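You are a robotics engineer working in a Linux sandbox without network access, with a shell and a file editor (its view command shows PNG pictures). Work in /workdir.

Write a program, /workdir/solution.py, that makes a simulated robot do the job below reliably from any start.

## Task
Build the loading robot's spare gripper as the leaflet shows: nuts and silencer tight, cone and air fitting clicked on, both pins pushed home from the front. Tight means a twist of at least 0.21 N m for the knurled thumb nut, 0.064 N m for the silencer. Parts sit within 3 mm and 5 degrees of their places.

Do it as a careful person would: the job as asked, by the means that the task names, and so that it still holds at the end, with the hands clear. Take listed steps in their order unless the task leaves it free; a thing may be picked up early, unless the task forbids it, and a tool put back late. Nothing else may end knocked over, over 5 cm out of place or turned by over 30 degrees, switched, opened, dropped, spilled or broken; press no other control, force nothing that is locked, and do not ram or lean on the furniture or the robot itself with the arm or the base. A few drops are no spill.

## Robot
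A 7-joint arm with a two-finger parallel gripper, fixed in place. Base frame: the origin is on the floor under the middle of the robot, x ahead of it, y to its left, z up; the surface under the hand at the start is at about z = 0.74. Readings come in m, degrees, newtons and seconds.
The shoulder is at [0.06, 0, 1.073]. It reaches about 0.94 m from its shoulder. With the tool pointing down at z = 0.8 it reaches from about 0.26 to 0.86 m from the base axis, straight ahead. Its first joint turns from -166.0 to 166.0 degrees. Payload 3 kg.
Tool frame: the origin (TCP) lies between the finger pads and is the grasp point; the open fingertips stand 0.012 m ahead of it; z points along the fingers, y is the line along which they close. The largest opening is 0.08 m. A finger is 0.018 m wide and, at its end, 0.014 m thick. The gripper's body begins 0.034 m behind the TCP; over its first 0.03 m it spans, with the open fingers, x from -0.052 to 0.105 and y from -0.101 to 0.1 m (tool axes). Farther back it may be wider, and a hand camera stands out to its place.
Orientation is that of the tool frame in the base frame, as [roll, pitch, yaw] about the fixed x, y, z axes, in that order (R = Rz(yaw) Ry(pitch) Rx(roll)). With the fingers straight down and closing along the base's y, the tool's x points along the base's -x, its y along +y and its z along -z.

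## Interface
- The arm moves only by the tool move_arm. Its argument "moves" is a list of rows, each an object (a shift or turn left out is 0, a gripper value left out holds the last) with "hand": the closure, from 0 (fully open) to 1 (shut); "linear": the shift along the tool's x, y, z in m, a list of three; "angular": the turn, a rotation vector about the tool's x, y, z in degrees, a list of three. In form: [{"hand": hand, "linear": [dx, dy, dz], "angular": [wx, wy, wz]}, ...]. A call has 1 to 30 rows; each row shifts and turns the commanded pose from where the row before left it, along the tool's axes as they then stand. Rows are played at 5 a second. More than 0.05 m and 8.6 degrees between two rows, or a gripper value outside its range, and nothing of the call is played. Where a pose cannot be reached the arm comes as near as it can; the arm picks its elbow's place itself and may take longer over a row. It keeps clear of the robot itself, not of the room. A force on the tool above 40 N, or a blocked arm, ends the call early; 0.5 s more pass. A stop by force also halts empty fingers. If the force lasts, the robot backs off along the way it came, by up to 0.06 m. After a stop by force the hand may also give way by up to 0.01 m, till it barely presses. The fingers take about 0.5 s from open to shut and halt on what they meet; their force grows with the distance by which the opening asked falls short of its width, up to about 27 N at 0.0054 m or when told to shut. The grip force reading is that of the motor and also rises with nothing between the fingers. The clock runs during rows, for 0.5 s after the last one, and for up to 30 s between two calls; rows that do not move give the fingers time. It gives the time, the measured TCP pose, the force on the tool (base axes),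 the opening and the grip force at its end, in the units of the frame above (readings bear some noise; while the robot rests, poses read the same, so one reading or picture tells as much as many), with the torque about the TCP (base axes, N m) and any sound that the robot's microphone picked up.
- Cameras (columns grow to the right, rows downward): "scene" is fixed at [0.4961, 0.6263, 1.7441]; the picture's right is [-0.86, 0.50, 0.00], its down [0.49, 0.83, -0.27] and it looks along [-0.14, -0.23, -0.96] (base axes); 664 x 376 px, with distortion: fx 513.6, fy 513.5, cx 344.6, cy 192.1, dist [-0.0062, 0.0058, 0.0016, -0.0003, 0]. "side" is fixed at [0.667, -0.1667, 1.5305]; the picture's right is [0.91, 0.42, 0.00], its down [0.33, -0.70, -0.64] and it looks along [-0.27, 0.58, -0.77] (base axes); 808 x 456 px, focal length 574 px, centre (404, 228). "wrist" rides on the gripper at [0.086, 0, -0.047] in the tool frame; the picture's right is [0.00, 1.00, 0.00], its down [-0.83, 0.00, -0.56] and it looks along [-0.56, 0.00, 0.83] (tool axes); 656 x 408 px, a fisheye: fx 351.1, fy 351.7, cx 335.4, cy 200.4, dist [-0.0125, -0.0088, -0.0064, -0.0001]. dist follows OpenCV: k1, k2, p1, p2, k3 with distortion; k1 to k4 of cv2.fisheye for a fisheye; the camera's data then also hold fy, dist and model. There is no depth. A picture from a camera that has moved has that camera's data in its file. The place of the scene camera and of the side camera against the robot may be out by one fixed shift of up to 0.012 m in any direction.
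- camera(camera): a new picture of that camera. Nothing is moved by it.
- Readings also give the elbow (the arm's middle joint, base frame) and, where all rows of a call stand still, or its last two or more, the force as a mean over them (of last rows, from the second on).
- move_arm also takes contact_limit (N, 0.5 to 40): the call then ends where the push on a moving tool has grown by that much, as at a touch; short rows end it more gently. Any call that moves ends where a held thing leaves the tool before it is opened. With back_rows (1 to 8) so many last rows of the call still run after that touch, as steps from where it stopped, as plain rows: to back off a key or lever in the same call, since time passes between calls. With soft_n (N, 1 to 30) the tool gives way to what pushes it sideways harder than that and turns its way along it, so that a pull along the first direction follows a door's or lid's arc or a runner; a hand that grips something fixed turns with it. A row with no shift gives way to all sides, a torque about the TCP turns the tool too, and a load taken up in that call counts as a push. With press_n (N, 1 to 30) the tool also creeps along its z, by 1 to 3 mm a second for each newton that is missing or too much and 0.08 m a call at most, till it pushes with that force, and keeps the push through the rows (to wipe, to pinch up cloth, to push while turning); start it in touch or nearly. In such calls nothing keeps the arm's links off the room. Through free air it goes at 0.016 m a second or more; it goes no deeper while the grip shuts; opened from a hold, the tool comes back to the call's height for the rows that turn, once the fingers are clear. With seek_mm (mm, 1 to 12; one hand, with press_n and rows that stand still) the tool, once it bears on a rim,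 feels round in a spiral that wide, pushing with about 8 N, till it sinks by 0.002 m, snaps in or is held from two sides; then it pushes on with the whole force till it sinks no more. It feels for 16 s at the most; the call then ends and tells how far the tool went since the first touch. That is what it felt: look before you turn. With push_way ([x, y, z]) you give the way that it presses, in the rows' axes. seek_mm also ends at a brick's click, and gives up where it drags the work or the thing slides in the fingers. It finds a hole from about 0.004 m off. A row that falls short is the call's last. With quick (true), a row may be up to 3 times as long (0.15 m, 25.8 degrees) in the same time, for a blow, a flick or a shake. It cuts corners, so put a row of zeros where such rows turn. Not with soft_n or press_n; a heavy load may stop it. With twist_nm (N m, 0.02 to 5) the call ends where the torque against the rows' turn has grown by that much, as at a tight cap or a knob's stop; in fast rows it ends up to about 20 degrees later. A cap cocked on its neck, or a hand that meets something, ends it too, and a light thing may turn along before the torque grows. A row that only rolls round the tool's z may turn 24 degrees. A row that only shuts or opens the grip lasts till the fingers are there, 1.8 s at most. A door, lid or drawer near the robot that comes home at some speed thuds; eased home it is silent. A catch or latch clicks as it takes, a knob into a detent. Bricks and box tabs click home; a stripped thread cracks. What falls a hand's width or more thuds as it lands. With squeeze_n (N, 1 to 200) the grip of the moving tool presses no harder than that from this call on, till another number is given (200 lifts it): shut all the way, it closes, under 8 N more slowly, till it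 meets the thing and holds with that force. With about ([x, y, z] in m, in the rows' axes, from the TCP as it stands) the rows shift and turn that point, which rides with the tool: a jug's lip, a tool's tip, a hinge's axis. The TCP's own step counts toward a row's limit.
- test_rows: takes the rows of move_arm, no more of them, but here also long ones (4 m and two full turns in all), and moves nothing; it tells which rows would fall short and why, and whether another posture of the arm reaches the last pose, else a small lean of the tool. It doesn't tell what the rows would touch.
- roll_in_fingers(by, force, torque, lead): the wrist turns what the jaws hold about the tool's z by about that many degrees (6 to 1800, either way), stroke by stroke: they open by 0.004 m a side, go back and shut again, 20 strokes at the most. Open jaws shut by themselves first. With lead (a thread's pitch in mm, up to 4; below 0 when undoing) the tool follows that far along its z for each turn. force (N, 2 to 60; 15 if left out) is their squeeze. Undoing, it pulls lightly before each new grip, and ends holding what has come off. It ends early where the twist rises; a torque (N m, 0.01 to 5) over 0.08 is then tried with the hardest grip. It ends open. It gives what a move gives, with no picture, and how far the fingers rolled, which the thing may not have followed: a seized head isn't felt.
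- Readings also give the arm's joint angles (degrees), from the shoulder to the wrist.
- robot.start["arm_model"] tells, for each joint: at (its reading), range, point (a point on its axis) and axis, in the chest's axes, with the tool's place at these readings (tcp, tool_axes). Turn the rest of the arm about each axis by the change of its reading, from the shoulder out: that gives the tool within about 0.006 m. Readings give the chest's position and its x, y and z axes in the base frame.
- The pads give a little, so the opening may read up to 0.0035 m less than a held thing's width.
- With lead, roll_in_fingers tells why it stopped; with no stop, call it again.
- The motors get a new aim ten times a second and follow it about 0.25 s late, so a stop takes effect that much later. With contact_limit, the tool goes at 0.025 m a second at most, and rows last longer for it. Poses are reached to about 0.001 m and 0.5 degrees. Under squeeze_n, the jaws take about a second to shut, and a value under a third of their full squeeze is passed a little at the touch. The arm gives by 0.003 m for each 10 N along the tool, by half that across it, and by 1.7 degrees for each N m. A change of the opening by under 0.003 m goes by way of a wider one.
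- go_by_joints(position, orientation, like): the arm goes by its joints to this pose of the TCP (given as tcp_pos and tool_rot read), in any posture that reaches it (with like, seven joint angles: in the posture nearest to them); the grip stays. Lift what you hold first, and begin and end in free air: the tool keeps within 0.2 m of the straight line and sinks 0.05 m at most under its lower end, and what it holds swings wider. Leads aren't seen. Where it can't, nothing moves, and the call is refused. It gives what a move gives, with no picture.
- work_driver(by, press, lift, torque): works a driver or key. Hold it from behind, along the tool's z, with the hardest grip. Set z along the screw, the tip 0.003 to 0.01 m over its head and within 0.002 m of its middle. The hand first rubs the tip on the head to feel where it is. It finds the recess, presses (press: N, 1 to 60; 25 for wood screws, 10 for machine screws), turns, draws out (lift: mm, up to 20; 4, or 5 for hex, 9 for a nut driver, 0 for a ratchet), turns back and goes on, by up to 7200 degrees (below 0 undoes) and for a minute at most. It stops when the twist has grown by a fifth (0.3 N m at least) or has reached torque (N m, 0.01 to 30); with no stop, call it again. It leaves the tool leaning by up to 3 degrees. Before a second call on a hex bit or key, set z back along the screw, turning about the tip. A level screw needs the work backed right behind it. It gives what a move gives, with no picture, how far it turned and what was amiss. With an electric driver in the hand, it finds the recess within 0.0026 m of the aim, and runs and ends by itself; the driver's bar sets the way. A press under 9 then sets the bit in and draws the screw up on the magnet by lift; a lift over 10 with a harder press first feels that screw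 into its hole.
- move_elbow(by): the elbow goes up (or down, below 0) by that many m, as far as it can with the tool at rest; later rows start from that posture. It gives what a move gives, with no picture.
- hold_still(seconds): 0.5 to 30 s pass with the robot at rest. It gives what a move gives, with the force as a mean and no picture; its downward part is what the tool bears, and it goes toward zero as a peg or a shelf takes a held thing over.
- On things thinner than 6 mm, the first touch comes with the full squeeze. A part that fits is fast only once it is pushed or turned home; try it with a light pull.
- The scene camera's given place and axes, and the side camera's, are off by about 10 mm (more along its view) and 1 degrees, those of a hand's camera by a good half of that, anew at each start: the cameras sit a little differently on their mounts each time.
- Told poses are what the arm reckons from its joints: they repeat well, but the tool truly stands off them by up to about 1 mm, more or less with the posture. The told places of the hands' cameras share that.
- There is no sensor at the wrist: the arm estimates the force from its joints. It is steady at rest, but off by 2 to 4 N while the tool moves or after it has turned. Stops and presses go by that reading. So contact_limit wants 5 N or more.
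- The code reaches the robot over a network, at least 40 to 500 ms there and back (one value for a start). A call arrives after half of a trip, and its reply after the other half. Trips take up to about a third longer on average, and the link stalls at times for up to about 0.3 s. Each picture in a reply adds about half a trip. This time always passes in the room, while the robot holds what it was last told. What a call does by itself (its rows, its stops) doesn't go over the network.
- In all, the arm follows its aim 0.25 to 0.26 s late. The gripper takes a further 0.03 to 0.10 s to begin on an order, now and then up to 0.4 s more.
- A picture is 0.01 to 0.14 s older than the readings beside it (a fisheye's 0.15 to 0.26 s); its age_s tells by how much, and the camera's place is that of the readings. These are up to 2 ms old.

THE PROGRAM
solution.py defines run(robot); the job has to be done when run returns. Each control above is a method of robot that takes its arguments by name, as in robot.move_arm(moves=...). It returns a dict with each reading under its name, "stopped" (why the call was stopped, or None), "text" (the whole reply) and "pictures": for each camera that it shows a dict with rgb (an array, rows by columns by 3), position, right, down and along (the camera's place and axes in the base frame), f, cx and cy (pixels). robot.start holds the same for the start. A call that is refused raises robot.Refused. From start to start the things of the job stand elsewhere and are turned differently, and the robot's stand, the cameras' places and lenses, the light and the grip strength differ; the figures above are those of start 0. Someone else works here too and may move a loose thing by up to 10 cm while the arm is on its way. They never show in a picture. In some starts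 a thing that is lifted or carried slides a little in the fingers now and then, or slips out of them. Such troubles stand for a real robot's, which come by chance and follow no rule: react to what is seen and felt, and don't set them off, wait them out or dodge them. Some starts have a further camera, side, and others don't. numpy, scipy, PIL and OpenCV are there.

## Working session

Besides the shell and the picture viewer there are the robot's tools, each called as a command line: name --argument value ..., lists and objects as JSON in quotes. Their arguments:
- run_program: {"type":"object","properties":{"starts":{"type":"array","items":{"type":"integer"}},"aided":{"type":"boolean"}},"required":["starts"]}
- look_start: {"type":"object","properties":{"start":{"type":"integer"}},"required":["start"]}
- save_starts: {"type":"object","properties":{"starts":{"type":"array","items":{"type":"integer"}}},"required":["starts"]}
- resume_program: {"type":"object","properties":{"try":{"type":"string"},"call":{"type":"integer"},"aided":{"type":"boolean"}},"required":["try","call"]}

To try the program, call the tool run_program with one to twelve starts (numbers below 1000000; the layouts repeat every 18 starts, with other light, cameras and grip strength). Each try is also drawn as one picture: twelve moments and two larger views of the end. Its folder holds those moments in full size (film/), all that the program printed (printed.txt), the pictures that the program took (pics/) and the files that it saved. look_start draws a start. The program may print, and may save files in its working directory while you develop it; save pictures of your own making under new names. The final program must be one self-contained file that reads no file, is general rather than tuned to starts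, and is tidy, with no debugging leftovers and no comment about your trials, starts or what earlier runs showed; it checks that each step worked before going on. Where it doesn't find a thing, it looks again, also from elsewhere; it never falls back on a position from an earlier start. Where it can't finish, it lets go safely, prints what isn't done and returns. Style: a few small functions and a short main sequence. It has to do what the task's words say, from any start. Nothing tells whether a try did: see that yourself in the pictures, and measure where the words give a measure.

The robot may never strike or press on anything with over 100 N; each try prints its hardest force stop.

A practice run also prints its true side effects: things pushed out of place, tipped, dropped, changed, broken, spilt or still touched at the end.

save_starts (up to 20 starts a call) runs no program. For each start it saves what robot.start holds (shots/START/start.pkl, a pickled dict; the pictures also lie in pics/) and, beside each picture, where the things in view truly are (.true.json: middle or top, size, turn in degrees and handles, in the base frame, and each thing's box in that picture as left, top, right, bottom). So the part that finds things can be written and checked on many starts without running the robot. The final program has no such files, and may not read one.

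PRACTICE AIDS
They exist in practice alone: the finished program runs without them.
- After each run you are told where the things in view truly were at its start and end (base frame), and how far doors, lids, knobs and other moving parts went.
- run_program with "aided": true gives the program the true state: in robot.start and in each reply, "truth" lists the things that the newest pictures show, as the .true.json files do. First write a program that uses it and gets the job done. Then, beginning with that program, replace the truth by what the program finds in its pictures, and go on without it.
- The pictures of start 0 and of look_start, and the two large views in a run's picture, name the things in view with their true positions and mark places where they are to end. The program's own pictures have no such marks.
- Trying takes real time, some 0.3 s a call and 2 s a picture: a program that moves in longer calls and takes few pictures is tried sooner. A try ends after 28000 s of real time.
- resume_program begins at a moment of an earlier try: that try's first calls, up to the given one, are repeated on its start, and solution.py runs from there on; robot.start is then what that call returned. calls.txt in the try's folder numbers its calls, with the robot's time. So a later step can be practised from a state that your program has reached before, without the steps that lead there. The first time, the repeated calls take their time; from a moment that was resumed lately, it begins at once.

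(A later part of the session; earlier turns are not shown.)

```bash
cd /workdir && cat src/f_find.py src/g_steps.py src/h_plan.py
```

```text
# ---------------------------------------------------------------- finding the parts

@functools.cache
def rests(kind):
    """The poses in which a part can rest on a level surface, the upright one first."""
    shape = SHAPES[kind]
    planes = ConvexHull(shape.corners).equations
    feet = shape.mass - (planes @ np.r_[shape.mass, 1])[:, None] * planes[:, :3]
    poses = {}
    for *down, height in planes[(feet @ planes[:, :3].T + planes[:, 3]).max(1) < 0.01]:
        axes = Rotation.align_vectors([-Z], [down])[0].as_matrix()
        poses[round(down[2], 1), round(abs(down[0])) if kind in FLAT_SIDED else 0] = frame(axes, -height * Z)
    return [poses[key] for key in sorted(poses) if key[0] < 1 or kind not in EITHER_END_UP + ('pad',)]


def key_solid(kind):
    """The piece of a part that is easiest to spot."""
    solids = [solid for solid in SHAPES[kind].solids if solid.volume > 800]
    return min(solids, key=lambda solid: COLOURS.index(solid.colour))


def ground(points, fixtures):
    """Bench points raised onto the plates that lie there, and which of them are clear of the leaflet."""
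    points, clear = points.copy(), np.ones(points.shape[:-1], bool)
    for fixture in fixtures:
        plate = fixture.shape.solids[0].corners
        local = carry(inv(fixture.pose), points)[..., :2]
        over = ((local > plate.min(0)[:2] - 2) & (local < plate.max(0)[:2] + 2)).all(-1)
        if fixture.kind == 'leaflet':
            clear &= ~over
        else:
            points[over, 2] = carry(fixture.pose, plate)[:, 2].max()
    return points, clear


def patches(views, colour, points, clear):
    """The groups of clear bench points over which most pictures show a colour."""
    share = np.zeros(points.shape[:2])
    for height in (5, 13, 35) if colour == 'blue' else (5, 13):
        votes, count = 0, 0.05
        for view in views:
            stain, seen = view.stain(COLOURS.index(colour), points + height * Z)
            weight = seen * view.nearness(points)
            votes, count = votes + stain * weight, count + weight
        share = np.maximum(share, votes / count * clear)
    for contour in cv2.findContours(np.uint8(share > 0.58), cv2.RETR_EXTERNAL, cv2.CHAIN_APPROX_NONE)[0]:
        area = cv2.drawContours(np.zeros(share.shape, np.uint8), [contour], 0, 1, -1)
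        if 4 <= area.sum() < 3000:
            yield points[cv2.dilate(area, np.ones((3, 3))) > 0]


def best_views(views, point, count=4):
    """A few pictures that show a point from near by, and from different sides."""
    left, chosen = [view for view in views if view.shows(view.project(point))], []

    def cost(view):
        sight = view.pose[:3, 3] - point
        alike = max([unit(sight) @ unit(other.pose[:3, 3] - point) for other in chosen], default=0)
        return norm(sight) + 150 * max(alike, 0) ** 8 + 100 * (not view.shows(view.project(point + circle(35))).all())

    while left and len(chosen) < count:
        chosen.append(min(left, key=cost))
        left.remove(chosen[-1])
    return chosen


def best_fit(views, kind, poses, spots, band):
    """The thing whose colours match best among the poses, each moved to each of the spots."""
    middle, best = spots.mean(0), Thing(kind, poses[0], -1)
    for pose in poses:
        score = np.subtract(*colour_match(views, SHAPES[kind], shift(*middle) @ pose, spots - middle, band))
        if score.max() > best.score:
            best = Thing(kind, shift(*spots[score.argmax()]) @ pose, score.max())
    return best


def closer(views, thing, band):
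    """A thing found with a wide band round its outline, found again with a narrow one."""
    spin = 100 * band / np.ptp(thing.shape.corners, axis=0).max()
    poses = [turn(z=yaw) @ shift(*-thing.middle) @ thing.pose for yaw in np.linspace(-1.5, 1.5, 7) * spin]
    reach = (-1.5 * band, 1.51 * band)
    return best_fit(views, thing.kind, poses, grid(shift(*thing.middle), reach, reach, band * 0.3).reshape(-1, 3), 2.5)


def refined(views, thing, pivot, spread, reaches=(5, 3, 2, 1.5), by_colour=0.5):
    """The thing laid on the pictures' edges, with a score for how well edges and colours agree.

    spread tells how far it may be shifted along and turned about the axes of the pivot.
    """
    def pose(x):
        return pivot @ nudge(x) @ inv(pivot) @ thing.pose

    x, share = fit(lambda x: [(view, thing.shape, inv(view.pose) @ pose(x)) for view in views], spread, reaches)
    match = max(np.subtract(*colour_match(views, thing.shape, pose(x)))[0], -0.2)
    return Thing(thing.kind, pose(x), (1 - by_colour) * share + by_colour * match)


def stands(thing):
    return abs(thing.pose[2, 2]) > 0.97


def at_rest(views, thing, floor):
    """A resting thing refined, as far as its support leaves it free."""
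    aloft = carry(thing.pose, thing.shape.corners)[:, 2].min() - floor
    on_bench = aloft < 2.2
    thing = Thing(thing.kind, shift(z=-aloft * on_bench) @ thing.pose)
    lean = 0.02 if stands(thing) else 0.5 if on_bench else 2.5
    return refined(views, thing, shift(*thing.middle), [4, 4, 0.1 if on_bench else 1.5, lean, lean, 5])


def sloped(views, thing):
    """A lying thing that may be propped up at one end, refined from the best of several slopes."""
    pivot, across = shift(*carry(thing.pose, thing.shape.mass)), unit(np.cross(thing.pose[:3, 2], Z))
    poses = [pivot @ turn(*angle * across) @ inv(pivot) @ thing.pose for angle in range(-12, 13, 2)]
    return max((refined(views, Thing(thing.kind, pose), shift(*thing.middle), [2] * 6) for pose in poses), key=score_of)


def guesses(views, kind, spots):
    """For each way that a part can rest, its likeliest pose with its key solid over one of the spots."""
    size = np.ptp(SHAPES[kind].corners, axis=0).max()
    band = np.clip(size / 25, 2.2, 8)
    spots = spots[np.unique((spots / (1.3 * band)).round(), axis=0, return_index=True)[1]]
    for rest in rests(kind):
        rest = shift(*-carry(rest, key_solid(kind).corners.mean(0))[:2]) @ rest
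        upright = abs(rest[2, 2]) > 0.97
        turns = 1 if upright and kind not in FLAT_SIDED else 180 if upright else 360
        yaws = np.arange(0, turns, min(230 * band / size, 20))
        thing = best_fit(views, kind, [turn(z=yaw) @ rest for yaw in yaws], spots, band)
        if thing.score > 0.3:
            yield closer(views, thing, band) if band > 2.5 else thing


def parts_on(views, kinds, spots, floor):
    """What may stand on a patch of spots; where the best guess leaves many of them bare, more is looked for there."""
    for _ in range(3):
        near_by = best_views(views, spots.mean(0) + 15 * Z)
        rough = sorted((thing for kind in kinds for thing in guesses(near_by[:3], kind, spots)), key=lambda t: -t.score)
        fine = [at_rest(near_by, thing, floor) for thing in rough[:5] if thing.score > rough[0].score - 0.25]
        yield from fine
        if not fine:
            break
        best = max(fine, key=score_of)
        spots = spots[cKDTree(carry(best.pose, best.shape.skin)[:, :2]).query(spots[:, :2])[0] > 9]
        if len(spots) < 20:
            break


def resting_parts(views, wanted, points, fixtures):
    """What may rest on the bench points, or on the plates there, of the wanted kinds."""
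    floor = points[0, 0, 2]
    points, clear = ground(points, fixtures)
    for colour in {key_solid(kind).colour for kind in wanted}:
        kinds = [kind for kind in wanted if key_solid(kind).colour == colour]
        for spots in patches(views, colour, points, clear & ((colour != 'grey') | (points[..., 2] < floor + 20))):
            yield from parts_on(views, kinds, spots, floor)


def first_hits(things, points, eye):
    """On the line from the eye through each point: how far off the first of the things is, and its colour."""
    sight, depth, colours = unit(points - eye), np.full(len(points), 1000.0), np.zeros(len(points), int)
    for thing in things:
        size, into = norm(np.ptp(thing.shape.corners, axis=0)) / 2, inv(thing.pose)
        index = np.flatnonzero(norm(np.cross(sight, thing.middle - eye), axis=1) < size)
        for solid in thing.shape.solids:
            hit = 1000 * (1 - solid.crossing(carry(into, eye + 1000 * sight[index]), carry(into, eye), 1.5))
            colours[index[hit < depth[index]]] = COLOURS.index(solid.colour)
            depth[index] = np.minimum(depth[index], hit)
    return depth, colours


def stained(views, colour, points, known):
    """Those points in the room at which several pictures show a colour that no known thing accounts for."""
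    for things, least in (((), 0.3), (known, 0.65)):
        witnesses, votes, count = 0, 0, 0.1
        for view in views:
            (stain, seen), eye = view.stain(colour, points), view.pose[:3, 3]
            depth, behind = first_hits(things, points, eye)
            seen &= (norm(points - eye, axis=1) < depth) & (behind != colour) & (behind != COLOURS.index('paper'))
            weight = seen * view.nearness(points)
            witnesses, votes, count = witnesses + stain * seen, votes + stain * weight, count + weight
        points = points[(witnesses > 2.3) & (votes / count > least)]
    return points


def cube(middle, step, count=1):
    return middle + step * np.array(list(itertools.product(range(-count, count + 1), repeat=3)))


def unlike(a, b):
    along = (a.pose[:3, :3] * b.pose[:3, :3]).sum(0)
    return along[2] < 0.93 or a.kind in FLAT_SIDED and abs(along[0]) < 0.93


def tumbled(views, kind, lump, known):
    """Several unlike poses in which a part, turned any way, may fill a lump of points between known things."""
    shape, random = SHAPES[kind], np.random.default_rng(0)
    anchor = mass_of([solid for solid in shape.solids if solid.colour == key_solid(kind).colour])
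    size = np.ptp(shape.corners, axis=0).max()
    band = np.clip(size / 20, 2.5, 8)
    spots = np.vstack([random.permutation(lump)[:60], cube(lump.mean(0), 1.3 * band)])
    turns = [np.eye(3), *Rotation.random(800 if kind in FLAT_SIDED else 400, random).as_matrix()]
    rough = [best_fit(views, kind, [frame(axes, -axes @ anchor)], spots, band) for axes in turns]
    picked = []
    for thing in sorted(rough, key=lambda other: -other.score)[:150]:
        if len(picked) < 10 and all(unlike(other, thing) for other in picked) and not any(map(thing.overlaps, known)):
            picked.append(thing)
    for thing in picked:
        for scale in (1, 0.6, 0.3) if thing.score > 0.2 else ():
            middle = carry(thing.pose, anchor)
            poses = [turn(*v) @ shift(*-middle) @ thing.pose for v in cube(0, scale * 200 * band / size)]
            thing = best_fit(views, kind, poses, cube(middle, scale * band), max(scale * band, 2))
        if thing.score > 0.25:
            yield from (thing, Thing(kind, thing.pose @ shift(*anchor) @ turn(x=180) @ shift(*-anchor)))


def freely_refined(views, thing):
    for reaches in ((8, 6, 4, 3), (5, 3, 2, 1.5)):
        thing = refined(views, thing, shift(*thing.middle), [3, 3, 3, 6, 6, 6], reaches)
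    return Thing(thing.kind, thing.pose, thing.score - 0.05)


def stray_parts(views, kind, points, known):
    """What may lie anyhow among the points in the room, also on known things or against them, of one kind."""
    shape = SHAPES[kind]
    points, size = stained(views, COLOURS.index(key_solid(kind).colour), points, known), np.ptp(shape.corners, axis=0)
    slips = [shift(z=s * size[2] / 9) @ flip for s in SIDES for flip in (np.eye(4), shape.flip)] + [shape.flip]
    for _ in range(8):
        if len(points) < 8:
            break
        middle = points[cKDTree(points).query_ball_point(points, 12, return_length=True).argmax()]
        close = norm(points - middle, axis=1) < 0.7 * size.max()
        near_by = best_views([view for view in views if not view.among(known, middle).hides(middle)], middle)
        among = [view.among(known, middle) for view in near_by]
        fits = [freely_refined(among, thing) for thing in tumbled(near_by, kind, points[close], known)]
        fits = sorted((thing for thing in fits if not any(map(thing.overlaps, known))), key=lambda thing: -thing.score)
        yield from fits
        yield from (freely_refined(among, Thing(kind, thing.pose @ slip)) for thing in fits[:2] for slip in slips)
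        points = points[~close]


def choose(found, wanted, known):
    """The best of the found parts that have room and score enough: of each kind, as many as are wanted at the most."""
    parts = []
    for thing in sorted(found, key=lambda thing: -thing.score - 0.03 * (thing.pose[2, 2] > 0.97)):
        free = not any(thing.overlaps(other) for other in parts + known)
        if free and thing.score > 0.42 and sum(part.kind == thing.kind for part in parts) < wanted[thing.kind]:
            parts.append(thing)
    return parts


def find_fixture(views, kind, base, xs, ys):
    """A rack or the leaflet, which stand roughly square to the base within the given part of its frame."""
    poses = [turn(z=heading(base[:3, 0]) + yaw) for yaw in range(-20, 21, 4)]
    spots = grid(base @ shift(z=BENCH), xs, ys, 12.0).reshape(-1, 3)
    return at_rest(views, closer(views, best_fit(views, kind, poses, spots, 9), 9), spots[0, 2])


# ---------------------------------------------------------------- the leaflet

# Over its seat, a part begins to go in at depth, is past all rims at snug, and gets to short by a plain push.
Step = namedtuple('Step', 'kind seat depth snug short')
STEPS = [Step('fitting', shift(-PORT_X, PORT_Y, -8.8), 9, 6, 0),
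         Step('silencer', shift(PORT_X, PORT_Y, -8.8), 9, 6, 3.3),
         Step('collar', shift(z=0.3), 17.5, 6, 0),
         Step('barrel', shift(z=8.3), 9.5, 3.5, 0),
         Step('piston', shift(z=16.3), 50, 10, 0),
         Step('spring', shift(z=30.3), 98, 52, 42),
         Step('head', shift(z=67.3), 61, 8, 0),
         *[Step('nut', shift(s * STUD_X, 0, 81.3), 9, 8.8, 7.3) for s in SIDES],
         Step('bush', shift(z=69.3), 59, 6, 0),
         Step('cone', shift(z=114.3), 14, 6, 0),
         *[Step('jaw', shift(s * POCKET_X, 0, 81.1), 22, 8, 0) for s in SIDES],
         *[Step('pin', shift(s * POCKET_X, 25.2, 92.3) @ turn(x=90), 48, 6, 0) for s in SIDES],
         *[Step('pad', shift(s * POCKET_X, 0, 136.3), 30, 8, 0) for s in SIDES]]
CLICKING = ('fitting', 'cone')

# The TCP's height on the seated part, the squeeze (N) at which the fingers slip on it, and the twist (N m) to feel.
Thread = namedtuple('Thread', 'height squeeze twist')
THREADS = {'silencer': Thread(28.5, 20, 0.1), 'nut': Thread(22, 30, 0.25)}
PITCH = 1.25
FASTENED = (*CLICKING, *THREADS)


# ---------------------------------------------------------------- choosing a grip

FINGER = Solid('', [(sx * x, y, z) for sx in SIDES
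                    for z, x, ys in ((12.2, 9.2, (0, 14)), (-34, 11, (0, 27))) for y in ys])
BODY = [Solid('', [(sx * x, sy * 102, z) for sx in SIDES for sy in SIDES for z, x in ((-34, 19), (-108, 32))]),
        block('', (-53, -20), (-17, 17), (-84, -45)),
        Solid('', [(x, sy * 14, z) for sy in SIDES for x, z in ((74, -62), (96, -48), (110, -70), (88, -84))]),
        Solid('', [(x, sy * 6, z) for sy in SIDES for x, z in ((20, -93), (20, -104), (80, -68), (84, -79))]),
        Solid('', np.vstack([circle(r, z, 12) for r, z in ((46, -108), (94, -112), (94, -150))])),
        Solid('', np.vstack([circle(62, z, 12) for z in (-150, -280)]))]
FOREARM = Solid('', [(x + u, y, v) for x, y in ((0, -70), (0, 150), (-250, -70), (-250, 110))
                     for u, v, _ in circle(66, n=12)])
BODY_CORNERS = np.vstack([solid.corners for solid in BODY])
HAND_SKIN = np.vstack([solid.skin(20) for solid in BODY] + finger_corners(FULL_OPENING) + finger_corners(0))
FOREARM_SKIN = FOREARM.skin(25)

# For each part: its width for fingers that close along its x and along its y, and the heights on it at which the
# TCP may lie. A part that stands upright is taken at the first of them.
GRIPS = {
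    'fitting': [(None, 15.8, (24, 27, 20, 16, 12, 8, 5, 3))],
    'silencer': [(None, 17, (24, 22, 18, 14, 10, 6))],
    'collar': [(None, 50.6, (14, 4))],
    'barrel': [(None, 46.8, (46, 30))],
    'piston': [(None, 11.8, (99, 55, 42, 29))],
    'spring': [(None, 20.4, (30, 24, 16))],
    'head': [(25.1, 44, (33, 26))],
    'nut': [(None, 28.6, (20, 14))],
    'bush': [(None, 24.6, (34, 29, 22))],
    'cone': [(None, 24, (14, 9))],
    'jaw': [(8, 32, (73, 60, 46, 33)), (11.8, 23.8, (11,))],
    'pin': [(None, 15, (66, 71, 60, 54)), (None, 5.8, (36, 28, 20))],
    'pad': [(16.8, 40.8, (27, 17))],
}
SLACK = 9.0
TILTS = range(-180, 180, 5)
LEVERAGE = 7.5e5  # the volume times lever arm up to which a lying part does not swing in the fingers

Plan = namedtuple('Plan', 'cost hand held width end grips')
cost_of = operator.itemgetter(0)


def lean(T):
    """How far the fingers point away from straight down."""
    return np.degrees(np.arccos(np.clip(-T[2, 2], -1, 1)))


def forearm_at(T):
    """Roughly where the forearm ends with the tool at T: x runs along it, y along the wrist's hinge."""
    flange = carry(T, [0, 0, -210])
    out = flange - SHOULDER
    span = norm(out) - 75
    slope = np.arcsin(out[2] / norm(out)) - np.arccos(np.clip((span ** 2 + 48200) / (786 * span), -1, 1)) - 0.21
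    along = np.r_[np.cos(slope) * unit(out[:2]), np.sin(slope)]
    hinge = unit(np.cross(along, T[:3, 2]))
    return frame(np.c_[along, hinge, np.cross(along, hinge)], flange + 88 * np.cross(hinge, T[:3, 2]))


def alike(kind, pose):
    """The poses in which a part is just the same, turned about its axis."""
    if kind in FLAT_SIDED:
        return [pose, pose @ turn(z=180)]
    return [pose @ turn(z=heading(pose[2, :2]) + angle) for angle in range(0, 360, 15)]


def near(points, T):
    """The points that a hand at T may meet, thinned out beyond the fingers' reach."""
    distance = norm(points[:, :2] - T[:2, 3], axis=1)
    return np.vstack([points[distance < 75], points[(distance >= 75) & (distance < 330)][::3]])


def crowding(T, width, obstacles, floor, own=np.zeros((0, 3))):
    """A cost that grows as the hand at T, open by SLACK or shut on a width, comes near to things.

    It is infinite where the hand would touch them. own are the points, in the tool's frame, of what it takes.
    """
    by_floor = carry(T, BODY_CORNERS)[:, 2].min() - floor
    if by_floor <= 3 or fingertip_height(T, width) < floor + 1.9:
        return np.inf
    points = carry(inv(T), obstacles)
    out = abs(points[:, 1]) - width / 2
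    by_fingers = FINGER.clearance(np.c_[points[:, 0], out - np.clip(out, 0, SLACK / 2), points[:, 2]], 15)
    by_own = FINGER.clearance(np.c_[own[:, 0], abs(own[:, 1]) - (width + SLACK) / 2, own[:, 2]], 2)
    if min(by_fingers, by_own) < 1.2:
        return np.inf
    points = np.vstack([points[points[:, 2] < -10], own])
    by_body = min(by_floor, *(solid.clearance(points, 25) for solid in BODY))
    by_body = min(by_body, FOREARM.clearance(carry(inv(forearm_at(T)), obstacles[obstacles[:, 2] > T[2, 3]]), 25))
    return 6 * np.exp(-by_fingers / 3) + 10 * np.exp(-by_body / 7) if by_body > 3 else np.inf


def leaning(T):
    return 3 * (lean(T) > 4) + (lean(T) / 30) ** 2 if lean(T) < 62 else np.inf


def strain(T):
    """A cost for leaning, for poses near the ends of the arm's range, and for a wrist that is bent backward."""
    (along, *_, wrist), roll = forearm_at(T)[:3].T, wrist_roll(T)
    span, bend = norm(wrist - SHOULDER), unit(np.cross(np.cross(Z, wrist - SHOULDER), along)) @ T[:3, 2]
    if abs(roll) > 145 or span > 716 or bend < -0.35:
        return np.inf
    return leaning(T) + norm([(roll + 25) / 130, max(span - 660, 255 - span, 0) / 20, min(bend, 0) / 0.08]) ** 2


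def fingertip_height(T, width):
    return carry(T, FINGER.corners * [1, 0, 1])[:, 2].min() - abs(T[2, 1]) * (width / 2 + 18)


def holds(thing):
    """The ways for the fingers to close on a thing, as (cost, hand poses, skew, width).

    With a skew (a sideways lean and a yaw), the fingers come askew to a thing and turn it to suit them.
    """
    shape, flat, first = thing.shape, thing.kind in FLAT_SIDED, GRIPS[thing.kind][0][2][0]
    skews = [(0, 0), (0, -15), (0, 15), (-15, 0), (15, 0)][:5 if flat else 1 if stands(thing) else 3]
    poses = np.array(alike(thing.kind, thing.pose))
    for *widths, heights in GRIPS[thing.kind]:
        balanced = [z for z in heights if abs(z - shape.mass[2]) * shape.volume < LEVERAGE] or heights
        heights = [z for z in heights if z == first] if thing.pose[2, 2] > 0.97 else balanced
        for z, yaw, tilt, skew in itertools.product(heights, range(0, 360 if flat else 1, 90), TILTS, skews):
            width, x = widths[yaw % 180 == 0], (POCKET_X if yaw % 180 else 27) * (thing.kind == 'head')
            hands = poses @ hand_at((x, 0, z), yaw, tilt)
            hands = hands[(hands[:, 2, 2] < -0.55) & (flat | (abs(hands[:, 2, 1]) < 0.12))]
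            if width and len(hands) and (stands(thing) or not (any(skew) and tilt % 15)):
                awkward = (25 if stands(thing) else 8) * any(skew) + 12 * (x == POCKET_X)
                yield abs(z - first) / 8 + awkward, hands, skew, width


def pinches(thing):
    """The like for fingers that close on a thing from any side, which does to take it elsewhere."""
    skin, middle = carry(thing.pose, thing.shape.skin), carry(thing.pose, thing.shape.mass)
    middle[2] = max(middle[2], skin[:, 2].max() - 15)
    for yaw, tilt, aside in itertools.product(range(0, 360, 15), range(-45, 46, 15), (0, -6, 6)):
        T = hand_at(middle + aside * turn(z=yaw)[:3, 0], yaw, tilt)
        x, y, _ = carry(inv(T), skin).T
        y = y[abs(x) < 12]
        if len(y) and np.ptp(y) + SLACK < FULL_OPENING:
            yield abs(aside) / 2 + np.ptp(y) / 5, [T @ shift(y=(y.min() + y.max()) / 2)], (0, 0), np.ptp(y)


def way_out(T):
    """The most upward direction in which the fingers at T slide off what is between them."""
    return unit(Z - T[2, 1] * T[:3, 1])


def best_grip(thing, hands, skew, width, obstacles, floor):
    """The cheapest of some hand poses on a thing, each raised as far as need be: (cost, pose, the same unskewed)."""
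    best, own, upright = (np.inf, None, None), carry(thing.pose, thing.shape.skin[::3]), thing.pose[2, 2] > 0.97
    for T in itertools.takewhile(lambda T: strain(T) < best[0] + 1, sorted(hands, key=strain)):
        askew = turn(*(skew[0] * np.cross(T[:3, 1], Z) + skew[1] * Z) @ T[:3, :3])
        up, bite = way_out(T), (carry(T, FINGER.corners * [1, 0, 1]) - T[:3, 3]) @ -way_out(T)
        least, bite = (floor + 2 - fingertip_height(T, width)) / up[2], bite.max()
        for lift in np.arange(4 if upright else bite - 2.5, max(least, 0) - 0.1, -1.0):
            square = shift(*lift * up) @ T
            cost = strain(square @ askew) + (lift / 3 if upright else 12 * np.exp((lift - bite + 2) / 2.5))
            cost += crowding(square @ askew, width, obstacles, floor, carry(inv(square), own))
            if np.isinf(cost) or upright and cost > best[0] + 1.4:
                break
            best = min(best, (cost, square @ askew, square), key=cost_of)
    return best


def best_end(held, width, ends, depth, obstacles, floor):
    """The cheapest of the end poses for a held part that comes to it from depth away along its z: (cost, end)."""
    best, hands = (np.inf, None), np.array(ends) @ inv(held)
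    for cost, end in sorted(((strain(T), T @ held) for T in hands[hands[:, 2, 2] < -0.45]), key=cost_of):
        for by in (0, depth / 2):
            if cost < best[0]:
                cost += crowding(end @ shift(z=by) @ inv(held), width, obstacles, floor) / 2
        best = min(best, (cost, end), key=cost_of)
    return best


def plans(thing, ends, depth, obstacles, floor, grips=holds):
    """Ways to grip a thing, coming from above, and to bring it to one of the end poses, the cheapest first."""
    here, there, options, found = near(obstacles, thing.pose), near(obstacles, ends[0]), [], []
    for extra, hands, skew, width in grips(thing):
        last = min(np.array(ends) @ inv(thing.pose) @ hands[0], key=lambda T: T[2, 2])
        options.append((extra + leaning(hands[0]) + leaning(last), extra, hands, skew, width))
    for least, extra, hands, skew, width in sorted(options, key=cost_of) + [(np.inf,) * 5]:
        found.sort(key=cost_of)
        while found and found[0].cost <= least + 2:
            yield found.pop(0)
        if np.isinf(least):
            return
        cost, hand, square = best_grip(thing, hands, skew, width, here, floor)
        if cost < np.inf and all(crowding(shift(z=z) @ hand, width, here, floor) < np.inf for z in range(25, 130, 20)):
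            held = inv(square) @ thing.pose
            more, end = best_end(held, width, ends, depth, there, floor)
            found += [Plan(extra + cost + more, hand, held, width, end, grips)] * bool(np.isfinite(more))
```

```bash
cd /workdir && cat src/i_cell.py src/j_handle.py
```

```text
# ---------------------------------------------------------------- the bench

# Where in the base's frame to look for what stands round it, and for the parts.
FIXTURES = {'stand': ((180, 350), (0, 150)), 'rack': ((140, 300), (-200, -50)), 'leaflet': ((-200, 200), (80, 340))}
WORKPLACE = (-480, 460), (-270, 330)


def relief(points, cell=5.0, margin=25.0):
    """A function that gives the height of the highest of the points within margin of a place."""
    low = points[:, :2].min(0) - 2 * margin
    heights = np.zeros(((points[:, :2].max(0) + 2 * margin - low) / cell).astype(int), np.float32)
    np.maximum.at(heights, tuple(((points[:, :2] - low) / cell).astype(int).T), points[:, 2])
    heights = cv2.dilate(heights, cv2.getStructuringElement(cv2.MORPH_ELLIPSE, (int(2 * margin / cell) + 1,) * 2))
    return lambda at: heights[tuple(np.clip(((at[:, :2] - low) / cell).astype(int), 0, np.array(heights.shape) - 1).T)]


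class Cell:
    """What is known of the bench: the base and what stands round it, the loose parts and the built ones."""

    def __init__(self, arm):
        rough = search_base(arm)
        views = circle_base(arm, rough)
        for pose in overview(rough):
            arm.travel(pose, rough[2, 3] + 200)
            views.append(arm.look())
        self.arm, (self.base, arm.mount) = arm, calibrate(views, rough)
        arm.mat = mat_colour([arm.view(view.picture, view.opening) for view in views], self.base)
        views = [arm.view(view.picture, view.opening) for view in views]
        self.floor = self.base[2, 3] + BENCH
        self.built, self.loose, self.load, self.lost_at = [Thing('base', self.base)], [], None, None
        self.fixtures = [find_fixture(views[5:], kind, self.base, *where) for kind, where in FIXTURES.items()]
        self.asides, self.failed_grips, self.headroom = itertools.cycle((-100, 50, 100, -50, 0)), [], 12.0
        self.take_stock(views, *WORKPLACE)

    def missing(self):
        return Counter(KIT) - Counter(thing.kind for thing in self.built + self.loose)

    def take_stock(self, views, xs, ys, strict=None, strays=()):
        """Looks for the missing parts in a rectangle of the base's frame; of the strict kind, only clear ones count."""
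        points = grid(self.base @ shift(z=BENCH), xs, ys, 3.0)
        found = resting_parts(views, self.missing(), points, self.built[:1] + self.fixtures)
        parts = choose([*found, *strays], self.missing(), self.built + self.loose)
        self.loose += [part for part in parts if part.kind != strict or part.score > 0.66]

    def room(self):
        """Points all through the room in which a part may have come to rest on something or against it."""
        spots = grid(self.base @ shift(z=BENCH), WORKPLACE[0], (-215, 330), 3.5).reshape(-1, 3)
        spots = spots[cKDTree(self.obstacles()[:, :2]).query(spots[:, :2])[0] < 70]
        top = np.maximum(relief(self.obstacles(self.fixtures[-1]))(spots) - self.floor, 0) + 45
        return np.vstack([spots[top > z] + z * Z for z in np.arange(2, 250, 3.5)])

    def search(self, kind):
        """Looks round where a part was last lost; while one of a kind is missing, all over the bench and the base."""
        views = []
        if self.lost_at is not None:
            (x, y, _), self.lost_at = carry(inv(self.base), self.lost_at), None
            for dx, dy in ((-90, 20), (0, -130), (90, 20)):
                views.append(self.look_from(overlook(self.base, x + dx, min(y + dy, 30), -12)))
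            self.take_stock(views, (x - 150, x + 150), (y - 150, y + 150), strict=kind)
        if self.missing()[kind]:
            views += [self.look_from(pose) for pose in overview(self.base, next(self.asides))]
            self.take_stock(views, *WORKPLACE, strict=kind)
        if self.missing()[kind]:
            views += [self.look_from(pose) for pose in all_round(self.base, next(self.asides) / 5)]
            strays = stray_parts(views, kind, self.room(), self.fixtures + self.built + self.loose)
            self.take_stock(views, *WORKPLACE, strays=strays)

    def forget(self, thing):
        self.loose, self.lost_at = [other for other in self.loose if other is not thing], thing.middle

    def look(self):
        view = self.arm.look()
        view.blank_plate(self.base)
        return view

    def look_from(self, pose):
        """Takes a picture from a pose, and forgets the loose parts that have gone from their places."""
        self.arm.straighten(pose)
        self.go(pose)
        view = self.look()
        for thing in filter(view.lacks, self.loose):
            self.forget(thing)
        return view

    def obstacles(self, *but):
        things = [thing for thing in self.fixtures + self.built + self.loose if thing not in but]
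        return np.vstack([carry(thing.pose, thing.shape.skin) for thing in things])

    def lift_needed(self, T, height_at):
        """How far the hand at T must rise till it, its load and the forearm are clear over everything."""
        points = [carry(T, HAND_SKIN), carry(forearm_at(T), FOREARM_SKIN)]
        if self.load:
            points.append(carry(T @ self.load.held, self.load.shape.skin[::5]) - self.load.sag * Z)
        points = np.vstack(points)
        return self.headroom + max(np.maximum(height_at(points), self.floor) - points[:, 2])

    def go(self, target):
        """Takes the hand over all that is in the way to the target, or to as near over it as is safely clear."""
        arm, height_at = self.arm, relief(self.obstacles())
        way = [frame(T[:3, :3], within(T[:3, 3], 310, np.inf)) for T in between(arm.pose, target, 30.0, 8.0)[:-1]]
        way = [arm.pose] + way + [target]
        needs = maximum_filter1d([T[2, 3] + self.lift_needed(T, height_at) for T in way], 3)
        if self.load is None:
            needs[:-1] = np.maximum(needs[:-1], self.floor + 135)
        heights = np.minimum(np.maximum.accumulate(needs), np.maximum.accumulate(needs[::-1])[::-1])
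        way = [raised(T, z) for T, z in zip(way, heights)]
        done = arm.move(way[0], *way)
        self.check_load()
        if not done:
            passed = max(np.argmin([norm(gap(arm.pose, T)) for T in way]), 1)
            arm.move(*way[:passed][::-1])
            self.headroom = min(self.headroom + 12, 48)
            raise Trouble('the arm did not get to where it was sent')

    def check_load(self):
        if self.load and self.arm.opening < EMPTY:
            kind, self.load, self.lost_at = self.load.kind, None, self.arm.pose[:3, 3]
            self.arm.grip(EMPTY + 1)
            raise Trouble(f'the {kind} slipped out of the fingers')

    def free_spots(self, thing):
        """A few places on the bench with room round them, not far from a thing."""
        spots = grid(self.base @ shift(z=BENCH), (-360, 380), (-200, 110), 15.0).reshape(-1, 3)
        room = cKDTree(self.obstacles(thing)[:, :2]).query(spots[:, :2])[0]
        awkward = np.maximum(abs(norm((spots - SHOULDER)[:, :2], axis=1) - 500) - 130, 0)
        merit = np.minimum(room, 85) - 0.05 * norm(spots - thing.middle, axis=1) - 0.3 * awkward
        for _ in range(4):
            yield spots[merit.argmax()]
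            merit[norm(spots - spots[merit.argmax()], axis=1) < 90] = -np.inf


# ---------------------------------------------------------------- handling a part

class Load:
    """A part that the hand took at a pose; held is its pose in the tool's frame, and it may hang lower by sag."""

    def __init__(self, kind, taken_at, held, width):
        self.kind, self.shape, self.taken_at = kind, SHAPES[kind], taken_at
        self.held, self.width, self.sag = held, width, 12.0

    def hand_for(self, pose):
        return pose @ inv(self.held)


def ends_of(cell, step, pose):
    """The poses to which a part may be brought for a step from a pose.

    A silencer rests with its top lowest, and the hand cannot lean far enough to bring it quite upright at once.
    """
    askew = turn(*np.cross(pose[2, :3], Z) * 7 * (step.kind == 'silencer'))
    return [end @ askew for end in alike(step.kind, cell.base @ step.seat @ shift(z=step.short))]


def plan_for(cell, thing, ends, depth, grips=holds):
    """The cheapest plan that the arm can carry out and whose grip has not failed before, or None."""
    options = (plan for plan in plans(thing, ends, depth, cell.obstacles(thing), cell.floor, grips)
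               if all(norm(gap(T, plan.hand)) > 14 for T in cell.failed_grips))
    for plan in itertools.islice(options, 6):
        mouth, last = [plan.end @ shift(z=by) @ inv(plan.held) for by in (depth + 10, 0)]
        over = raised(plan.hand, cell.floor + 180)
        if cell.arm.reaches(over, plan.hand, over, raised(mouth, cell.floor + 180), mouth, last):
            return plan


def moved_to(thing, spot, yaw):
    """The pose of a thing that is turned about the vertical and set on a spot of the bench."""
    pose = turn(z=yaw) @ shift(*-thing.middle) @ thing.pose
    return shift(*spot - Z * carry(pose, thing.shape.corners)[:, 2].min()) @ pose


def turned_on(thing, spot):
    return [moved_to(thing, spot, yaw) for yaw in range(0, 360, 30)]


def cheapest(cell, thing, pose, ends, depth):
    """The cheapest plan for a thing if it had a pose, without asking the arm; of endless cost if there is none."""
    options = plans(Thing(thing.kind, pose), ends, depth, cell.obstacles(thing), cell.floor)
    return next(options, Plan(np.inf, hand_at(thing.middle, bearing(thing.middle)), *[None] * 4))


def likely_plan(cell, thing, pose, step):
    return cheapest(cell, thing, pose, ends_of(cell, step, pose), step.depth - step.short)


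def level_rest(thing):
    """The pose in which a thing lies on its side, on the same one as now if it does."""
    level = [pose for pose in rests(thing.kind) if abs(pose[2, 2]) < 0.3]
    return min(level, key=lambda pose: abs(abs(pose[2, 0]) - abs(thing.pose[2, 0])))


def handiest(thing, poses, plan_from):
    """Those of the poses from which the next move is easiest, each in all its turns."""
    costs = np.array([plan_from(pose).cost for pose in poses])
    return [end for pose in itertools.compress(poses, costs < costs.min() + 2) for end in alike(thing.kind, pose)]


def better_poses(cell, thing, step, spot, again):
    """Sets of poses on a spot from which a part can be taken for its step, or at least be stood up."""
    lying, standing = [turned_on(Thing(thing.kind, rest), spot) for rest in (level_rest(thing), rests(thing.kind)[0])]
    choices = [standing, lying] if again or stands(thing) else [lying, standing]
    for poses in [lying] if thing.pose[2, 2] < -0.5 or step.kind == 'pin' else choices:
        yield handiest(thing, poses, lambda pose: likely_plan(cell, thing, pose, step))
    ends = [shift(z=5) @ end for end in alike(thing.kind, standing[0]) + standing]
    yield handiest(thing, lying, lambda pose: cheapest(cell, thing, pose, ends, 0))
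    if thing.pose[2, 2] < -0.5:
        yield [end for pose in lying for end in alike(thing.kind, pose)]


def way_down(cell, thing, choices, grips=holds):
    """A plan to set a thing down in one of the first set of poses that will do, as low as the fingers allow."""
    options = (plan_for(cell, thing, shift(z=over) @ ends, 0, grips)
               for ends in filter(len, choices) for over in (1, 5, 9, 13, 18))
    return next(filter(None, options), None)


def way_aside(cell, thing, grips=holds):
    return way_down(cell, thing, (turned_on(thing, spot) for spot in cell.free_spots(thing)), grips)


def in_the_way(cell, thing):
    """The loose parts without which the fingers could get at a thing."""
    for other in sorted(cell.loose, key=lambda other: norm(other.middle - thing.middle))[1:4]:
        if any(plans(thing, [shift(z=200) @ thing.pose], 0, cell.obstacles(thing, other), cell.floor, pinches)):
            yield other


def detour(cell, thing, step, moves):
    """What to move first, and how: the thing to a better pose or a freer place, or else a part out of its way."""
    aside, spots = way_aside(cell, thing), np.roll(list(cell.free_spots(thing)), -moves, 0)
    choices = (poses for spot in spots for poses in better_poses(cell, thing, step, spot, again=moves > 0))
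    better = aside and way_down(cell, thing, choices)
    plan = better or aside or way_aside(cell, thing, pinches)
    if plan:
        return thing, plan
    for other in in_the_way(cell, thing):
        plan = way_aside(cell, other)
        if plan and look_closely(cell, other, plan.hand, 0.6) and (plan := way_aside(cell, other)):
            return other, plan
    cell.failed_grips.clear()
    raise Trouble(f'the fingers cannot get at the {thing.kind}')


def look_down(cell, thing, hand):
    """A picture of a loose part from over a pose of the hand, leaning out toward it where that is far away."""
    point = within(hand[:3, 3], 310, np.inf)
    leant = turn(*0.22 * np.cross(point - within(point, 310, 765), Z))
    view = cell.look_from(shift(*point) @ leant @ hand_at(55 * Z, yaw_of(hand)))
    return view.among(cell.loose + cell.built, thing.middle)


def look_closely(cell, thing, hand, least):
    """Looks at a loose part from over where the hand is to take it and updates its pose; False if it seems gone.

    The shank of a pin is out of sight in the fingers, so its slope is measured beforehand, from its side.
    """
    views = [look_down(cell, thing, hand)]
    seen = max((at_rest(views, guess, cell.floor) for guess in (thing, closer(views, thing, 6))), key=score_of)
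    thing.pose, moved = seen.pose, norm(seen.middle - thing.middle)
    there = seen.score > (least if moved < 2.5 else max(least, 0.55))
    if there and thing.kind == 'pin' and not stands(thing):
        side = hand_at(thing.middle, yaw_of(hand) - np.copysign(90, wrist_roll(hand)))
        thing.pose = sloped([*views, look_down(cell, thing, side)], thing).pose
    return there


def either_way(thing):
    """The thing's pose; for one whose ends are alike, its poses with either end as its top that do not point down."""
    if thing.kind in EITHER_END_UP:
        return [pose for pose in (thing.pose, thing.pose @ thing.shape.flip) if pose[2, 2] > -0.5]
    return [thing.pose]


def locate(cell, step):
    """The loose part that is easiest to take for a step, freshly looked at. In doubt, it is searched for anew."""
    for _ in range(4):
        older = list(cell.loose)
        cell.search(step.kind)
        options = [(likely_plan(cell, thing, pose, step), thing, pose)
                   for thing in cell.loose if thing.kind == step.kind for pose in either_way(thing)]
        if not options:
            break
        plan, thing, thing.pose = min(options, key=lambda option: option[0].cost)
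        if not look_closely(cell, thing, plan.hand, 0.6 if thing in older else 0.35):
            cell.forget(thing)
        if cell.lost_at is None:
            return thing
    raise Trouble(f'the {step.kind} is not to be found')


def approach(cell, thing, plan):
    """Brings the open fingers down round a part, which from then on is no longer sure to be where it was."""
    arm, over = cell.arm, shift(*25 * way_out(thing.pose @ inv(plan.held))) @ plan.hand
    if abs(gap(arm.pose, over)[3:]).max() > 3 or norm((arm.pose - over)[:2, 3]) > 6:
        cell.go(over)
    cell.forget(thing)
    arm.grip(plan.width + SLACK)
    arm.move(raised(over, arm.pose[2, 3]))
    if arm.feel(over, plan.hand, step=5):
        arm.settle(plan.hand)
    elif arm.pose[2, 3] - plan.hand[2, 3] < 4:
        arm.move(shift(z=2) @ arm.pose)
    else:
        raise Trouble(f'the fingers met something over the {thing.kind}')


def grasp(cell, thing, plan):
    """Takes hold of a part. A mere pinch is gentle, and may turn the part till it is narrower."""
    arm, (squeeze, least) = cell.arm, (12, EMPTY) if plan.grips is pinches else (200, plan.width - 4)
    cell.failed_grips.append(plan.hand)
    approach(cell, thing, plan)
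    for _ in range(2):
        off = gap(arm.pose, plan.hand) * [1, 0, 1, 0, 1, 0]
        if arm.grip(0, squeeze) and arm.move(arm.pose, rest=2) and least < arm.opening < plan.width + 1.8:
            cell.load, cell.lost_at = Load(thing.kind, plan.hand, nudge(off) @ plan.held, plan.width), None
            cell.failed_grips.clear()
            return
        arm.grip(plan.width + SLACK)
        arm.move(shift(z=1.5) @ arm.pose)
    raise Trouble(f'the fingers did not close on the {thing.kind}')


def slid(view, hand, load):
    """Fits of a load that may have slid or tipped a little in the fingers."""
    axis = (hand @ load.held)[:3, 2]
    slides = [by * axis for by in (0, -5, 5, -10, 10, -15, -20)] + [-by * Z for by in (5, 10) if axis[2] < 0.9]
    for slide, pitch in itertools.product(slides, (0, -8, 8)):
        guess = Thing(load.kind, shift(*slide) @ hand @ turn(y=pitch) @ load.held)
        seen = refined([view], guess, hand, [1.5, 0.2, 2, 0.3, 4, 0.3], by_colour=0.25)
        yield Thing(load.kind, seen.pose, seen.score - 0.004 * (norm(slide) + abs(pitch)) - 0.04 * slide.any())


def swung(view, hand, load):
    """Fits of a load that its weight may have swung far down between the fingers."""
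    mass = carry(load.held, load.shape.mass)
    for pitch, x, z in itertools.product(range(-90, 91, 10), (-4, 0, 4), (-4, 0, 4, 9)):
        if carry(turn(y=pitch), mass)[2] > mass[2] + 3:
            guess = Thing(load.kind, hand @ shift(x, 0, z) @ turn(y=pitch) @ load.held)
            seen = refined([view], guess, hand, [2, 0.5, 2, 2, 5, 2], by_colour=0.25)
            yield Thing(load.kind, seen.pose, seen.score - 0.12)


def regard(cell):
    """Looks how the load sits in the fingers now; False if it cannot be made out."""
    view, hand, load = cell.look(), cell.arm.pose, cell.load
    best = max(slid(view, hand, load), key=score_of)
    if best.score < 0.6:
        best = max([best, *swung(view, hand, load)], key=score_of)
    if best.score > 0.33:
        load.held = inv(hand) @ best.pose
    else:
        load.sag = max(norm(carry(load.held, load.shape.corners), axis=1))
    return best.score > 0.42


def has_swung(cell, pose):
    """Whether the load has swung well out of the turn of a pose."""
    return norm(gap(cell.arm.pose @ cell.load.held, pose)[3:]) > 12


def bring(cell, pose):
    """Lifts the load out of where it stands and carries it to over a pose."""
    cell.arm.move(shift(z=20) @ cell.arm.pose, step=10)
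    cell.check_load()
    cell.go(cell.load.hand_for(pose))


def release(cell, way):
    """Opens the fingers and draws them off the load along a way."""
    arm, load = cell.arm, cell.load
    arm.grip(load.width + (6 if load.kind == 'nut' else SLACK))
    cell.load, clear = None, shift(*way * 28) @ arm.pose
    if not arm.move(clear, step=10):
        arm.move(clear, step=10)


def set_down(cell, pose):
    """Puts the load on the bench in a pose, or as it hangs if it has swung. What may roll is searched for anew."""
    arm, load = cell.arm, cell.load
    bring(cell, shift(z=20) @ pose)
    regard(cell)
    if has_swung(cell, pose):
        pose = moved_to(Thing(load.kind, arm.pose @ load.held), np.r_[pose[:2, 3], cell.floor + 1], 0)
    arm.move(raised(load.hand_for(pose), arm.pose[2, 3]))
    if not arm.feel(load.hand_for(pose), step=4):
        arm.move(shift(z=1.5) @ arm.pose)
    cell.check_load()
    release(cell, Z)
    cell.loose.append(Thing(load.kind, pose))
    if load.kind not in FLAT_SIDED:
        cell.forget(cell.loose[-1])


def put_aside(cell):
    """Sets the load down on a free spot, with the hand leaning as when it took it, or else not at all."""
    load = cell.load
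    for hand, over in itertools.product((load.taken_at, DOWN), (1, 5, 10, 20)):
        thing = Thing(load.kind, hand @ load.held)
        ends = [end for spot in cell.free_spots(thing) for end in turned_on(thing, spot + over * Z)]
        cost, end = best_end(load.held, load.width, ends, 0, cell.obstacles(), cell.floor)
        if cost < 30:
            return set_down(cell, end)
    raise Trouble(f'there is no room to put the {load.kind} down')


def fetch(cell, step):
    """Takes up the part for a step, by way of another place if need be. Returns the pose that it is to get to."""
    for moves in range(6):
        thing = locate(cell, step)
        plan = plan_for(cell, thing, ends_of(cell, step, thing.pose), step.depth - step.short)
        if plan:
            grasp(cell, thing, plan)
            return plan.end @ shift(z=-step.short)
        thing, plan = detour(cell, thing, step, moves)
        grasp(cell, thing, plan)
        set_down(cell, plan.end)
    raise Trouble(f'the {step.kind} cannot be turned upright')
```

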